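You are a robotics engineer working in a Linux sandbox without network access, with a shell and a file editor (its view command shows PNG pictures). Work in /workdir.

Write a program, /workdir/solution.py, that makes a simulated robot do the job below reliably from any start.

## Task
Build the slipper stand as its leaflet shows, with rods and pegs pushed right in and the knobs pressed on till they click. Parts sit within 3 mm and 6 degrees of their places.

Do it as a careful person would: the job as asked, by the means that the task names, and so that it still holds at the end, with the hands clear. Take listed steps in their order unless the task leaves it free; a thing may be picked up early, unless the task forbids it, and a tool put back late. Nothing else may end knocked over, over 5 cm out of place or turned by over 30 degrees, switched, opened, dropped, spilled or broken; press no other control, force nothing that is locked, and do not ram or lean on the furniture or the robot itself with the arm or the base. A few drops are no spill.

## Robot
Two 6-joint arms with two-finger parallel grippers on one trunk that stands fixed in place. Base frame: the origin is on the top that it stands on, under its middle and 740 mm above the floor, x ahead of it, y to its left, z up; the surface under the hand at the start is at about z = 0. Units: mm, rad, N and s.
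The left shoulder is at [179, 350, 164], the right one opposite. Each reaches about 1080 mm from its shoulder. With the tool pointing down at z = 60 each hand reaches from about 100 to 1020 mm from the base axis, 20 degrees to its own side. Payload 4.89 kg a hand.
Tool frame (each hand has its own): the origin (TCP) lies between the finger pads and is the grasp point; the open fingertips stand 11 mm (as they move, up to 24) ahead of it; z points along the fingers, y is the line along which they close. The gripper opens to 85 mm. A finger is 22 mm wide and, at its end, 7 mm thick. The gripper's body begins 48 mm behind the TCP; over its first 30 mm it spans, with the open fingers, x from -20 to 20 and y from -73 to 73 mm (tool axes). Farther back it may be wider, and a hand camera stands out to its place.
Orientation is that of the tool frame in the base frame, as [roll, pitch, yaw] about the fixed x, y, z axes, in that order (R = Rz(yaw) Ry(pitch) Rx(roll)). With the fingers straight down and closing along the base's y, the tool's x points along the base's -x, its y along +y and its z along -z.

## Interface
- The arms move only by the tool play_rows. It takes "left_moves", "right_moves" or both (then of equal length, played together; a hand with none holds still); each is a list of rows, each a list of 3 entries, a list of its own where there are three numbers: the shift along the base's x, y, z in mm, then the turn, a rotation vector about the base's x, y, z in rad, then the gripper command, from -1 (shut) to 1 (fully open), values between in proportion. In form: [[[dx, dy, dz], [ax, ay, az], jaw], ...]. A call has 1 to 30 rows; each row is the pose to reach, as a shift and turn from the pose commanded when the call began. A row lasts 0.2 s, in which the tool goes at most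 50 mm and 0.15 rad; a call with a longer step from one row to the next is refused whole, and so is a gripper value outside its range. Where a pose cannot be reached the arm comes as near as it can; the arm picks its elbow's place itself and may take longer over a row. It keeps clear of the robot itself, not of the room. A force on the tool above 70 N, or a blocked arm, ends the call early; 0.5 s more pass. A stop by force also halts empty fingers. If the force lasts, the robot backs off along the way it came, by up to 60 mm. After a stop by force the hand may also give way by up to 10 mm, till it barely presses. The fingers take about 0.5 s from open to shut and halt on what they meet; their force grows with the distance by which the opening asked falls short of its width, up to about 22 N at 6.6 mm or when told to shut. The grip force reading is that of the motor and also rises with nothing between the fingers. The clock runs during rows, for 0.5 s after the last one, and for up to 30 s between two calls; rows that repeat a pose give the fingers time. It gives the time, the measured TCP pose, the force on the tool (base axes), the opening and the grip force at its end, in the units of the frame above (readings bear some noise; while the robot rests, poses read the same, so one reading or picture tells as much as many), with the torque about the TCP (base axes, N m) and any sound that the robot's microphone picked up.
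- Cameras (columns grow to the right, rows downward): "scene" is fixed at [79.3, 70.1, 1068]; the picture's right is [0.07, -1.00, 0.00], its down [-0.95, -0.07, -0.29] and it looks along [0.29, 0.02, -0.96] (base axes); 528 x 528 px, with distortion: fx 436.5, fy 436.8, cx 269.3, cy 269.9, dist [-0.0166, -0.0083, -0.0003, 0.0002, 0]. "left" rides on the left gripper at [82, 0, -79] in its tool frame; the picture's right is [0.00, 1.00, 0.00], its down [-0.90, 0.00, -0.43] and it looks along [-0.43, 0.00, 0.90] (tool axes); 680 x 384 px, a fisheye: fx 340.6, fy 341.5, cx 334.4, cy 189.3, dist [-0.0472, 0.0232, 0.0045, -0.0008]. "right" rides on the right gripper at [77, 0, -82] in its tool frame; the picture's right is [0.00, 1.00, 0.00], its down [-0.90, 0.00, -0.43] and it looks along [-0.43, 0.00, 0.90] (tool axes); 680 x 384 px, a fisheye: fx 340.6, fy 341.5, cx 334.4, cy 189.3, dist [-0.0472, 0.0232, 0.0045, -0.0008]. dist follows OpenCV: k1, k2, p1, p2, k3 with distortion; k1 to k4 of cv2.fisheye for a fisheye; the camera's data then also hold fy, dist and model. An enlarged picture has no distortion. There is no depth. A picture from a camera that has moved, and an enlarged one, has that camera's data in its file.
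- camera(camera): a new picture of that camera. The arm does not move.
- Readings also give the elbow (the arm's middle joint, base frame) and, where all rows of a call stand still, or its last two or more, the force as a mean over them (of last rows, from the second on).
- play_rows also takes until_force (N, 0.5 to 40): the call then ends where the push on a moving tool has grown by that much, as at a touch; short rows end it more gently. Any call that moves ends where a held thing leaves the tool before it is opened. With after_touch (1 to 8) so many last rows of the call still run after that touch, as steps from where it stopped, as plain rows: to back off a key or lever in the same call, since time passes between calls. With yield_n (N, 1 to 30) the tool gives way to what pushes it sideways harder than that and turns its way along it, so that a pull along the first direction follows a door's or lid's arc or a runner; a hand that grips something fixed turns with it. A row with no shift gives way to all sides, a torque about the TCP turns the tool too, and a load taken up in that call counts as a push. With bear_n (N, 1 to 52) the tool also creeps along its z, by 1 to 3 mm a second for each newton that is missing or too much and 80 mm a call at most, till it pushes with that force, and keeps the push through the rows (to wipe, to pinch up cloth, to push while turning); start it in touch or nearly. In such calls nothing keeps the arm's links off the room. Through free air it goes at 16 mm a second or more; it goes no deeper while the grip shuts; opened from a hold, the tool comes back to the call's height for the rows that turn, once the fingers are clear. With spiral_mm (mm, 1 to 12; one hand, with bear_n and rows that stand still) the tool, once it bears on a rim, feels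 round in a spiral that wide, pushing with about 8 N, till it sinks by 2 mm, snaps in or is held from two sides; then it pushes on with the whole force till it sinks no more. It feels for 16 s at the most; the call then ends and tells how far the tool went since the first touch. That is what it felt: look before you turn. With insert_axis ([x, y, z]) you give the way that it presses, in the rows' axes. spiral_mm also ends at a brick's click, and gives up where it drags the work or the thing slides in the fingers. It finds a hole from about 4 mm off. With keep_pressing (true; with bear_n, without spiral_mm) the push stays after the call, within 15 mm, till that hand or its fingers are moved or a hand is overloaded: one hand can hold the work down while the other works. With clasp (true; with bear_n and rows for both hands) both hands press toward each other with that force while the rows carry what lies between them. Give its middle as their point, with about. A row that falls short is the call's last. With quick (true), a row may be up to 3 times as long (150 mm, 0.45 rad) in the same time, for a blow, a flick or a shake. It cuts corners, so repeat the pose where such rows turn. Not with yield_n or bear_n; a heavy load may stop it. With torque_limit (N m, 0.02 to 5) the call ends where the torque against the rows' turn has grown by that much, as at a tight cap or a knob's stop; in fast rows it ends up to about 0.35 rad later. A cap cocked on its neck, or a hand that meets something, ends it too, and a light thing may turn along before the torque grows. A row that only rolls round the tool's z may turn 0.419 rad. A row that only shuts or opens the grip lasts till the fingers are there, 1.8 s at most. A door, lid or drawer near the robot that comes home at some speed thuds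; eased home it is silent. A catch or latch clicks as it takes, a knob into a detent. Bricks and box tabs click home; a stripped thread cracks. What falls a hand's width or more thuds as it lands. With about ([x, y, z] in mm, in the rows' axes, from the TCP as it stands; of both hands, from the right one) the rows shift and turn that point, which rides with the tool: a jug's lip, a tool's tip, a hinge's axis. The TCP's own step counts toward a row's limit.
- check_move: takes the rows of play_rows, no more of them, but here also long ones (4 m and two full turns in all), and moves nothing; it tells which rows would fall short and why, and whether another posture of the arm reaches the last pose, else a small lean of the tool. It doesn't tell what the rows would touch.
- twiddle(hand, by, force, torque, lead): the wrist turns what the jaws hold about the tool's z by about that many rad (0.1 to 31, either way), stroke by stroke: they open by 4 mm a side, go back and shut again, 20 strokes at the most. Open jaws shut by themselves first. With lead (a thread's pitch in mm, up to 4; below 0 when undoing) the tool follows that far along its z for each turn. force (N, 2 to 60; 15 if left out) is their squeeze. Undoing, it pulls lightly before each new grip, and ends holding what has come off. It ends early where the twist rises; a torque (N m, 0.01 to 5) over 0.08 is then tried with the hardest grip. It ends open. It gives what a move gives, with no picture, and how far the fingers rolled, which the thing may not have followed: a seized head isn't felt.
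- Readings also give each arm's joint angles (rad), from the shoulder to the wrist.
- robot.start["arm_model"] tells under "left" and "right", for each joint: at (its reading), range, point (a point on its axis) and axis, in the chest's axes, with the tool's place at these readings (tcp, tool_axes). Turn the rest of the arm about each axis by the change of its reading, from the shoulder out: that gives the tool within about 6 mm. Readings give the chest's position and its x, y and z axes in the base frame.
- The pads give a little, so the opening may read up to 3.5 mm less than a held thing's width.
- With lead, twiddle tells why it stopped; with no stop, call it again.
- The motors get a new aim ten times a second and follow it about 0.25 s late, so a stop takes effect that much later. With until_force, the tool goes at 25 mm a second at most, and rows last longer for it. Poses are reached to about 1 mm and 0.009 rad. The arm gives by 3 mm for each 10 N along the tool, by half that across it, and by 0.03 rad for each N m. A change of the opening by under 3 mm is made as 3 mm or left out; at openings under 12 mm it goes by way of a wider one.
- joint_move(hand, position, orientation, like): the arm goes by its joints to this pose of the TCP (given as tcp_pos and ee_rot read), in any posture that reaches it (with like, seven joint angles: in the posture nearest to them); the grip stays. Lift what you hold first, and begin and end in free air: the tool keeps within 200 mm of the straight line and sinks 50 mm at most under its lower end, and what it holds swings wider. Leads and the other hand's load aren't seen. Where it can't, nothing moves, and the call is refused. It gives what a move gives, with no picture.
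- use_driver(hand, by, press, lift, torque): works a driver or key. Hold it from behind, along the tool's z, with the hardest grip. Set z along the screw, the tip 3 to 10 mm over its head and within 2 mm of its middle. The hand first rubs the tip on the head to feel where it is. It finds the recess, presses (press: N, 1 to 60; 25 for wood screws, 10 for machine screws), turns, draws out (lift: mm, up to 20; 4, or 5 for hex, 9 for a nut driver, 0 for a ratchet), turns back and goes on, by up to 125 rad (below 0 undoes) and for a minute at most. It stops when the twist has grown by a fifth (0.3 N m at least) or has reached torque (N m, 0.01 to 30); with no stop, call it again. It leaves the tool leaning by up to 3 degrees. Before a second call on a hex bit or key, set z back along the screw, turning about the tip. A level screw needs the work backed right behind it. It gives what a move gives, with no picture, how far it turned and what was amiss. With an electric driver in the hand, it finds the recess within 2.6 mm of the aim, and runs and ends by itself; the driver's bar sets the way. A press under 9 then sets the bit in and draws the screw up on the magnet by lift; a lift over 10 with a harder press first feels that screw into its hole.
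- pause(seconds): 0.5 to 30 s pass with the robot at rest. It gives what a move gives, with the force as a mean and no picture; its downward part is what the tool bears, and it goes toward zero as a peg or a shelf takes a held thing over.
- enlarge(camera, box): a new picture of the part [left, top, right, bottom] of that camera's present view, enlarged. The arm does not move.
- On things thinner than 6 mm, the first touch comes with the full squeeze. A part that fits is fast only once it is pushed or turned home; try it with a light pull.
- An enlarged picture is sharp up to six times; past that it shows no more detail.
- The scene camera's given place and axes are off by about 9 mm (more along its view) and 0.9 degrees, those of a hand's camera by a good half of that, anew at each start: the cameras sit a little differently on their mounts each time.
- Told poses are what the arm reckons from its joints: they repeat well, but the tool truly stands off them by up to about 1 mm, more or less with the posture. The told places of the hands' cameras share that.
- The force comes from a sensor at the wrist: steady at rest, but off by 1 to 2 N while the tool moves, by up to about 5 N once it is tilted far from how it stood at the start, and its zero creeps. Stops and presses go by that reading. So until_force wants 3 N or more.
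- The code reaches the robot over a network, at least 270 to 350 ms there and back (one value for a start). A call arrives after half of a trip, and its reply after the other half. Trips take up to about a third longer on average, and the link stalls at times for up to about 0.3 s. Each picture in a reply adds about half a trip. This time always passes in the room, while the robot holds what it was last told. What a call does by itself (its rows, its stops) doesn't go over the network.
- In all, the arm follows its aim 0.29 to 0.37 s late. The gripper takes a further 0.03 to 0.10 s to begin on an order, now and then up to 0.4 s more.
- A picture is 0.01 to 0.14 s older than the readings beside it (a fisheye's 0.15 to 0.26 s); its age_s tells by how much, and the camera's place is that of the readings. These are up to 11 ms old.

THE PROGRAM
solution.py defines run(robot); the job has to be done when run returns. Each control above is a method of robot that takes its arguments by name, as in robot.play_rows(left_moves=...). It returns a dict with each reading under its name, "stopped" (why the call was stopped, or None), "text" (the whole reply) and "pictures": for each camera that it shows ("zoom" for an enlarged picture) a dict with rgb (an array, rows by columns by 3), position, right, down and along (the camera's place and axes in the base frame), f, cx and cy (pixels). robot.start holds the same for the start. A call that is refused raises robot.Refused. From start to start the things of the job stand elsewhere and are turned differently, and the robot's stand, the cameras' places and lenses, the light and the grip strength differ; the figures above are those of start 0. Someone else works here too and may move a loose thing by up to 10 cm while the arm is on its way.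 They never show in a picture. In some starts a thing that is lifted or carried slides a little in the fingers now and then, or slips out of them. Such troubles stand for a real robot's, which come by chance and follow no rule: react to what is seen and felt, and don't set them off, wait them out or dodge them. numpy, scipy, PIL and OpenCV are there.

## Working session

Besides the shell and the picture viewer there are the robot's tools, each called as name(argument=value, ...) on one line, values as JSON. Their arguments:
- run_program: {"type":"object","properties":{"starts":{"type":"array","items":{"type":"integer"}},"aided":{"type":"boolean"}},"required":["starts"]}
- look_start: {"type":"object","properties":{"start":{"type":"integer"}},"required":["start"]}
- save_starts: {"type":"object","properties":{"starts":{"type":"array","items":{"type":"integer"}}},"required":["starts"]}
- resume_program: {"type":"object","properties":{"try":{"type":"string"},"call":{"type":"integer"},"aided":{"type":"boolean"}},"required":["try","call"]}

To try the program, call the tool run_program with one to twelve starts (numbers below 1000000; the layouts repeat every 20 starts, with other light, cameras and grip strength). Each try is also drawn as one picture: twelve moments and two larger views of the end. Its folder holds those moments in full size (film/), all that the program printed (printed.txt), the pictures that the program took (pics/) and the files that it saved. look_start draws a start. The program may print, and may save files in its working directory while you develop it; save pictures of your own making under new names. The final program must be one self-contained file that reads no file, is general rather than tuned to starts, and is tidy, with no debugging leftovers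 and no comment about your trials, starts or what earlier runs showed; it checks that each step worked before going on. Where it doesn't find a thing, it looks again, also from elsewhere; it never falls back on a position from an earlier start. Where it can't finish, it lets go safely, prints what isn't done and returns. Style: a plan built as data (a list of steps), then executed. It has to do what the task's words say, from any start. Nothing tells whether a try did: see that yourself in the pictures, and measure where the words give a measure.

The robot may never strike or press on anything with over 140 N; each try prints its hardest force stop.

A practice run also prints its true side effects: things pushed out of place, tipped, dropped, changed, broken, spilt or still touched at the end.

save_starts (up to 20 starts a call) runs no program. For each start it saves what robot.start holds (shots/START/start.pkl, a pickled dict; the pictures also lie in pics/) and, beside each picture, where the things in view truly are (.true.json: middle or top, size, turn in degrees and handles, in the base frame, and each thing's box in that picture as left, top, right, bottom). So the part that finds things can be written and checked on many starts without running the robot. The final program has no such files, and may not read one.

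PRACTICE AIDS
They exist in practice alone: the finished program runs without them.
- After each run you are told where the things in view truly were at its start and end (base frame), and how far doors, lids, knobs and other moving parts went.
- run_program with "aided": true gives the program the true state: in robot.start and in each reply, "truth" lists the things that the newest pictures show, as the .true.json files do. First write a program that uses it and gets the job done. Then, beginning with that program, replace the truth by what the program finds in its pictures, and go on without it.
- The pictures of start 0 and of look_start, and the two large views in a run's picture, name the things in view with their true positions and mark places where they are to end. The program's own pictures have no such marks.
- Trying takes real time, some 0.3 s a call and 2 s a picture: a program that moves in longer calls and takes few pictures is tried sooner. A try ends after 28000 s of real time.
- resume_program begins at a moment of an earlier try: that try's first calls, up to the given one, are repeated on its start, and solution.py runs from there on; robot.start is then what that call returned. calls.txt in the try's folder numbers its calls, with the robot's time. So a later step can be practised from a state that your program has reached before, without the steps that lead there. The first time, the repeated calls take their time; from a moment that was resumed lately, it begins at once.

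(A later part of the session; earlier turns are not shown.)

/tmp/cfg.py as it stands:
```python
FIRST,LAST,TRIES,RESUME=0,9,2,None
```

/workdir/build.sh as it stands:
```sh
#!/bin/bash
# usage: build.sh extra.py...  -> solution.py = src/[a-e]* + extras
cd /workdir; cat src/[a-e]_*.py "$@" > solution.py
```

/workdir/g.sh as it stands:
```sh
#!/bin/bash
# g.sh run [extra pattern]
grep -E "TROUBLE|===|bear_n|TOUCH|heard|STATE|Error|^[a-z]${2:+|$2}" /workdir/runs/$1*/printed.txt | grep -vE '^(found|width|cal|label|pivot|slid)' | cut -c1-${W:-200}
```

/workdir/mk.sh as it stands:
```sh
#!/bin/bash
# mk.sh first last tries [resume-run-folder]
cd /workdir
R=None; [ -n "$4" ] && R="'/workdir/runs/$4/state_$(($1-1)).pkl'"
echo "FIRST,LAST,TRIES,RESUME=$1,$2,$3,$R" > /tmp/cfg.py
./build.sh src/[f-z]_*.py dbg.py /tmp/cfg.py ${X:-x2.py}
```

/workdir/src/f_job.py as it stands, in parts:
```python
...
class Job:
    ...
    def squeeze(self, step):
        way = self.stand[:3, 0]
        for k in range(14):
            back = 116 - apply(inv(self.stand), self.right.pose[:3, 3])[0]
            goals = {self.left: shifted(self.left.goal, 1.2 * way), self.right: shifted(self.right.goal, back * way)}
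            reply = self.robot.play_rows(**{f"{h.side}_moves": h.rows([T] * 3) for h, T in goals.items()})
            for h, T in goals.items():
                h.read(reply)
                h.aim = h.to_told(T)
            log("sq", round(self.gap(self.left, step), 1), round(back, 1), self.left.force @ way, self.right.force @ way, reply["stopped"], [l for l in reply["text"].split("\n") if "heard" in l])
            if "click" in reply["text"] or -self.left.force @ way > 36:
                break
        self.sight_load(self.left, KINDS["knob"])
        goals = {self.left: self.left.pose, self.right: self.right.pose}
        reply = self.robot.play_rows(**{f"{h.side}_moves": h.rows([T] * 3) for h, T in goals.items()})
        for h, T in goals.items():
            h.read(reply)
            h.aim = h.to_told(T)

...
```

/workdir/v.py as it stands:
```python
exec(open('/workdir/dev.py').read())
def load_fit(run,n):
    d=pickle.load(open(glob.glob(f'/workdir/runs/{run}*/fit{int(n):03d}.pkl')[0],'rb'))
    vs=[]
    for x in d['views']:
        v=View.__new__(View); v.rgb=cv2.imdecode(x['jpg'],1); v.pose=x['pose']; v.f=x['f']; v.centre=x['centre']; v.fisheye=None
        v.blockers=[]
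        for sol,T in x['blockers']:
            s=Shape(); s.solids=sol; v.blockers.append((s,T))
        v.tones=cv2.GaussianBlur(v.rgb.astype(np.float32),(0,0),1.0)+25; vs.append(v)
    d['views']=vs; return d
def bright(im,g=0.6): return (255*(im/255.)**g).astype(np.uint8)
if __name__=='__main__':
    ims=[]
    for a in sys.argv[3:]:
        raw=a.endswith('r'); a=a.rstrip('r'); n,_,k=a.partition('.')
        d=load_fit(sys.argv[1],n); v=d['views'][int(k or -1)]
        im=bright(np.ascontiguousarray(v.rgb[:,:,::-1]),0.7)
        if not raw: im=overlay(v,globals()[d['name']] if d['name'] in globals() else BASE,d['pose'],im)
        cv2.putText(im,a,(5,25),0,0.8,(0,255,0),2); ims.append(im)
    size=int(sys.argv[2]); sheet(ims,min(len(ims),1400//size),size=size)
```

View /workdir/runs/021_start0/film.png

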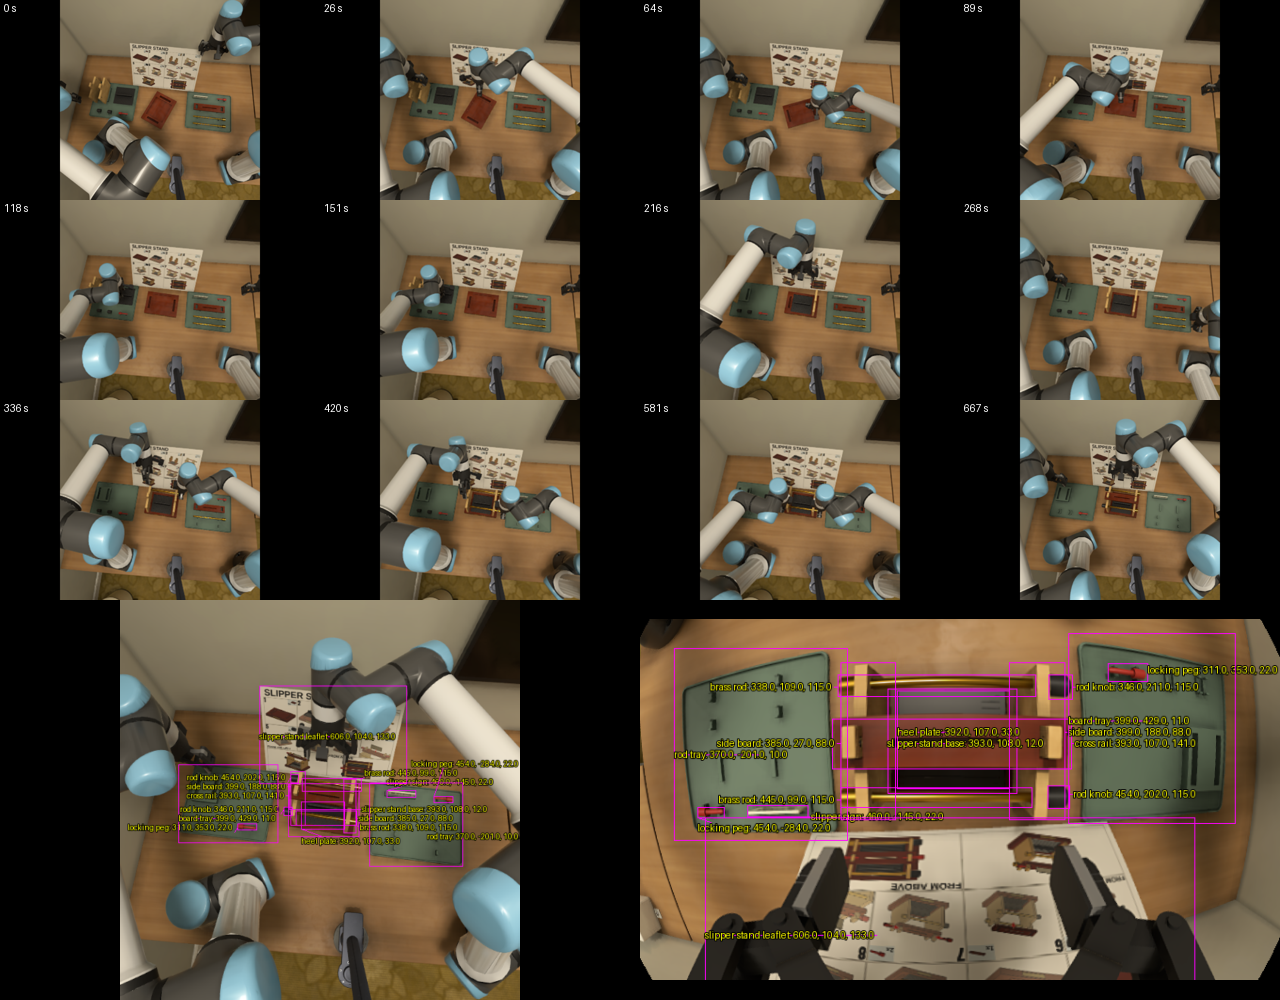

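```bash
cd /workdir; awk '/=== step 1/{f=1} /STATE 1/{f=0} f' runs/021*/printed.txt | cut -c1-190 | head -32; sed -i 's/if "click" in reply\["text"\]/if "snap" in reply["text"]/' src/f_job.py; ./mk.sh 10 12 1 021_start0
```

```text
=== step 1 heel plate
   #66 l n16  [453.6, 430.1, 422.6] F [-0.7, 0.0, -0.2] M [-0.01, -0.1, 0.02] w 85.1 
found heel plate [(0.72, '(437.0 366.5 5.0|y86.7 p0.0 r0.0)')]
   #69 l n13  [436.5, 368.0, 168.1] F [0.1, 0.0, 0.2] M [-0.01, 0.03, 0.02] w 39.9 
   fit065 PLATE (436.1 366.1 5.2|y-92.8 p-0.0 r-0.0) 0.90
   #71 l n2  [435.8, 367.1, 83.5] F [-0.2, 0.3, 0.6] M [-0.05, -0.02, 0.04] w 39.9 
   fit066 PLATE (436.1 366.0 5.1|y-92.7 p-0.0 r0.1) 0.92
   #73 l n1  [435.6, 367.4, 66.1] F [-0.3, 0.3, 0.0] M [-0.05, -0.05, 0.03] w 39.9 
   #74 l n6 {'until_force': 5} [435.8, 367.5, 37.7] F [-0.1, 0.5, -0.1] M [-0.08, 0.0, 0.05] w 39.9 
   #75 l n3  [435.7, 367.5, 37.9] F [-0.5, -0.4, -0.1] M [0.06, -0.13, 0.04] w 9.9 
width 9.9 force [-0.5 -0.4 -0.1]
   #76 l n3  [435.4, 367.6, 68.2] F [-0.7, 0.0, -0.4] M [-0.01, -0.09, 0.03] w 0.0 
width 0.0 force [-0.6 -0.1 -0.6] [ 0.02 -0.08  0.02]
TROUBLE the heel plate is not in the hand
   #78 l n3  [435.4, 367.6, 68.1] F [-0.4, 0.1, -0.5] M [-0.01, -0.06, 0.02] w 22.0 
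   #79 l n2  [435.6, 367.4, 148.2] F [-0.7, 0.6, -0.8] M [-0.11, -0.08, 0.02] w 22.0 
=== step 1 heel plate
   #80 l n18  [454.3, 429.5, 422.5] F [-0.4, 0.0, -0.2] M [-0.01, -0.06, 0.02] w 85.1 
found heel plate [(0.72, '(437.0 365.0 5.0|y88.9 p0.0 r0.0)')]
   #83 l n13  [436.5, 366.5, 167.7] F [-0.5, 0.5, -0.1] M [-0.09, -0.05, 0.03] w 40.7 
   fit067 PLATE (436.7 365.1 5.3|y-92.0 p-0.0 r-0.0) 0.90
   #85 l n2  [436.3, 366.6, 83.4] F [-0.7, -0.1, 0.1] M [0.0, -0.09, 0.04] w 40.7 
   fit068 PLATE (436.7 365.1 5.2|y-91.9 p-0.2 r0.1) 0.94
   #87 l n1  [436.0, 366.7, 66.5] F [-0.3, 0.6, 0.4] M [-0.11, -0.03, 0.02] w 40.7 
   #88 l n6 {'until_force': 5} [436.1, 366.6, 37.7] F [-0.6, 0.9, 0.1] M [-0.12, -0.09, 0.05] w 40.7 
   #89 l n3  [436.2, 366.6, 38.1] F [0.4, 0.8, 0.6] M [-0.07, -0.08, 0.03] w 9.9 
width 9.9 force [0.4 0.8 0.6]
   #90 l n3  [435.9, 366.4, 68.1] F [0.2, 0.4, -1.3] M [-0.07, 0.03, 0.01] w 9.9 
width 9.9 force [ 0.1  0.4 -1.2] [-0.06  0.03  0.01]
   fit069 PLATE~ (436.6 365.4 35.4|y-92.2 p0.3 r-0.2) 0.85
   fit070 PLATE (437.7 364.4 37.7|y-91.6 p-1.2 r-0.0) 0.85
load (-0.1 0.8 32.6|y0.5 p-0.3 r179.8)
```

resume_program(try="021_start0", call=375)

```text
start 0: the program ran to its end; ended at 801 s after 78 calls; force stops 0; side effects: none; picture: runs/022_start0/film.png
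truly, at the start (base frame, mm): slipper stand base middle [355.0, 124.0, 12.0], turned -25.0 degrees; heel plate middle [436.0, 367.0, 20.0], turned -93.0 degrees; cross rail middle [388.0, -201.0, 20.0], turned -93.0 degrees; slipper sign middle [460.0, -145.0, 22.0], turned -93.0 degrees; side board middle [439.0, 539.0, 86.0], turned -93.0 degrees; brass rod middle [277.0, -199.0, 22.0], turned -3.0 degrees; locking peg middle [310.0, 353.0, 22.0], turned 178.0 degrees; side board middle [436.0, 479.0, 86.0], turned -93.0 degrees; brass rod middle [322.0, -201.0, 22.0], turned -3.0 degrees; locking peg middle [454.0, -285.0, 22.0], turned -174.0 degrees; rod knob middle [319.0, 515.0, 22.0], turned -2.0 degrees; rod knob middle [316.0, 445.0, 22.0], turned -2.0 degrees; slipper stand leaflet middle [606.0, 104.0, 133.0], turned -93.0 degrees; board tray middle [399.0, 429.0, 11.0], turned -93.0 degrees; rod tray middle [369.0, -201.0, 10.0], turned -93.0 degrees
truly, at the end (base frame, mm): slipper stand base middle [393.0, 108.0, 12.0], turned -95.0 degrees; heel plate middle [392.0, 107.0, 33.0], turned -95.0 degrees; cross rail middle [393.0, 107.0, 141.0], turned -95.0 degrees; slipper sign middle [393.0, 106.0, 155.0], turned -95.0 degrees; side board middle [399.0, 189.0, 88.0], turned -95.0 degrees; brass rod middle [446.0, 101.0, 115.0], turned -5.0 degrees; locking peg middle [399.0, 198.0, 152.0], turned -168.0 degrees; side board middle [386.0, 27.0, 88.0], turned -95.0 degrees; brass rod middle [338.0, 110.0, 115.0], turned -4.0 degrees; locking peg middle [385.0, 16.0, 152.0], turned -169.0 degrees; rod knob middle [346.0, 212.0, 115.0], turned -4.0 degrees; rod knob middle [454.0, 203.0, 115.0], turned -5.0 degrees; slipper stand leaflet middle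 [606.0, 104.0, 133.0], turned -93.0 degrees; board tray middle [399.0, 429.0, 11.0], turned -93.0 degrees; rod tray middle [370.0, -201.0, 10.0], turned -93.0 degrees
 rod (-0.3 -1.5 -0.2|y0.4 p0.1 r0.0) 0.97
   fit062 KNOB~ (457.6 200.4 116.0|y-95.0 p-0.0 r-0.0) 0.22
   fit063 KNOB (455.0 202.2 115.4|y-95.0 p-0.0 r-0.0) 0.75
is back knob (-1.2 -2.6 -0.6|y0.0 p-0.0 r-0.0) 0.75
   fit064 KNOB~ (349.4 209.9 116.0|y-95.0 p-0.0 r-0.0) 0.26
   fit065 KNOB (347.9 211.0 116.3|y-94.9 p-0.0 r-0.0) 0.67
is front knob (-0.7 -2.1 0.3|y0.1 p-0.0 r-0.0) 0.67
   fit066 RAIL~ (393.8 106.3 133.5|y-95.3 p0.1 r-0.0) 0.49
   fit067 RAIL (393.3 106.3 133.6|y-95.0 p0.0 r0.0) 0.76
is cross rail (0.1 -1.6 -0.4|y0.0 p0.0 r0.0) 0.76
   fit068 PEG~ (387.5 16.5 152.9|y-95.3 p-0.0 r0.0) 0.33
   fit069 PEG (385.4 14.7 152.3|y-95.0 p0.2 r0.0) 0.66
is right peg (2.1 -1.5 -0.5|y0.0 p0.2 r0.0) 0.66
   fit070 PEG~ (402.6 196.1 152.7|y84.9 p0.0 r-0.0) 0.40
   fit071 PEG (400.3 197.4 152.4|y84.6 p0.1 r-0.0) 0.61
is left peg (1.2 2.7 -0.4|y-0.3 p0.1 r-0.0) 0.61
   fit072 SIGN~ (393.6 105.9 139.9|y-95.0 p0.0 r0.1) 0.95
is sign (0.6 -1.3 -0.1|y0.0 p0.0 r0.1) 0.95
STATE 12 after call 453
```

```bash
cd /workdir; W=190 ./g.sh 022 | grep -vE "^is (heel|.* rod|.*knob|.*board)"; ls runs/022*/film; python v.py 022 460 3 8 72 
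```

```text
=== step 10 right peg
load (-21.9 0.2 22.4|y-0.1 p-0.1 r-179.8)
load (-21.7 0.1 22.3|y-0.1 p-0.1 r-179.8)
load (-21.8 0.1 22.3|y0.0 p-0.1 r-179.8)
part (121.2 0.9 152.9|y-0.0 p-0.3 r-0.3) [ 91.16   0.96 152.72]
part (97.7 0.5 153.0|y-0.0 p-0.3 r-0.3) 7.712988694518984
prop (132.1 0.8 169.2|y0.0 p-0.2 r179.9)
is cross rail (-0.4 0.3 -0.1|y0.2 p0.1 r0.0) 0.96
is right peg (1.9 0.5 -0.6|y0.0 p0.2 r0.0) 0.7
STATE 10 after call 401
=== step 11 left peg
load (-20.5 1.0 21.9|y0.1 p-0.0 r180.0)
load (-20.5 1.1 21.9|y0.2 p-0.2 r180.0)
load (-20.6 1.1 22.0|y0.2 p-0.2 r180.0)
part (-120.1 -0.0 152.9|y-179.9 p-0.1 r-0.1) [-90.05   0.02 152.83]
part (-98.3 -0.1 153.1|y-179.9 p-0.1 r-0.1) 8.261736381054533
prop (-131.0 -0.3 168.8|y179.8 p-0.2 r180.0)
is cross rail (-0.1 -0.6 0.2|y0.3 p-0.1 r0.0) 0.95
is right peg (2.3 -0.1 -0.6|y0.1 p0.2 r0.0) 0.86
is left peg (0.7 1.9 -0.5|y-0.0 p0.1 r-0.0) 0.79
STATE 11 after call 428
=== step 12 sign
load (-1.9 0.3 41.1|y0.0 p-0.1 r179.7)
load (-2.0 0.3 41.3|y0.0 p-0.3 r179.7)
load (-2.1 0.3 41.4|y0.0 p-0.3 r179.7)
part (1.3 0.4 150.7|y-0.1 p0.0 r0.2) [  1.3    0.36 150.73]
   #448 r n3 {'until_force': 5} [395.0, 103.6, 189.2] F [-0.1, -0.6, 0.5] M [0.11, -0.07, 0.0] w 4.2 stopped in row 3 (right hand): TOUCH
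part (0.9 0.6 147.8|y-0.2 p0.1 r0.2) 7.831224046133059
   #449 r n5 {'bear_n': 12, 'spiral_mm': 3} [392.8, 104.1, 180.1] F [0.1, -0.6, 2.4] M [0.09, 0.0, 0.0] w 4.2 the right tool went since the first touch: [-2.0, 0.5, -9.1] / stopped in row 5 
part (0.7 -1.8 138.7|y0.2 p-0.1 r-0.1) -1.2742247953100616
is cross rail (0.1 -1.6 -0.4|y0.0 p0.0 r0.0) 0.76
is right peg (2.1 -1.5 -0.5|y0.0 p0.2 r0.0) 0.66
is left peg (1.2 2.7 -0.4|y-0.3 p0.1 r-0.0) 0.61
is sign (0.6 -1.3 -0.1|y0.0 p0.0 r0.1) 0.95
STATE 12 after call 453
00_0s.png
01_41s.png
02_64s.png
03_105s.png
04_135s.png
05_193s.png
06_241s.png
07_336s.png
08_420s.png
09_581s.png
10_682s.png
11_801s.png
```

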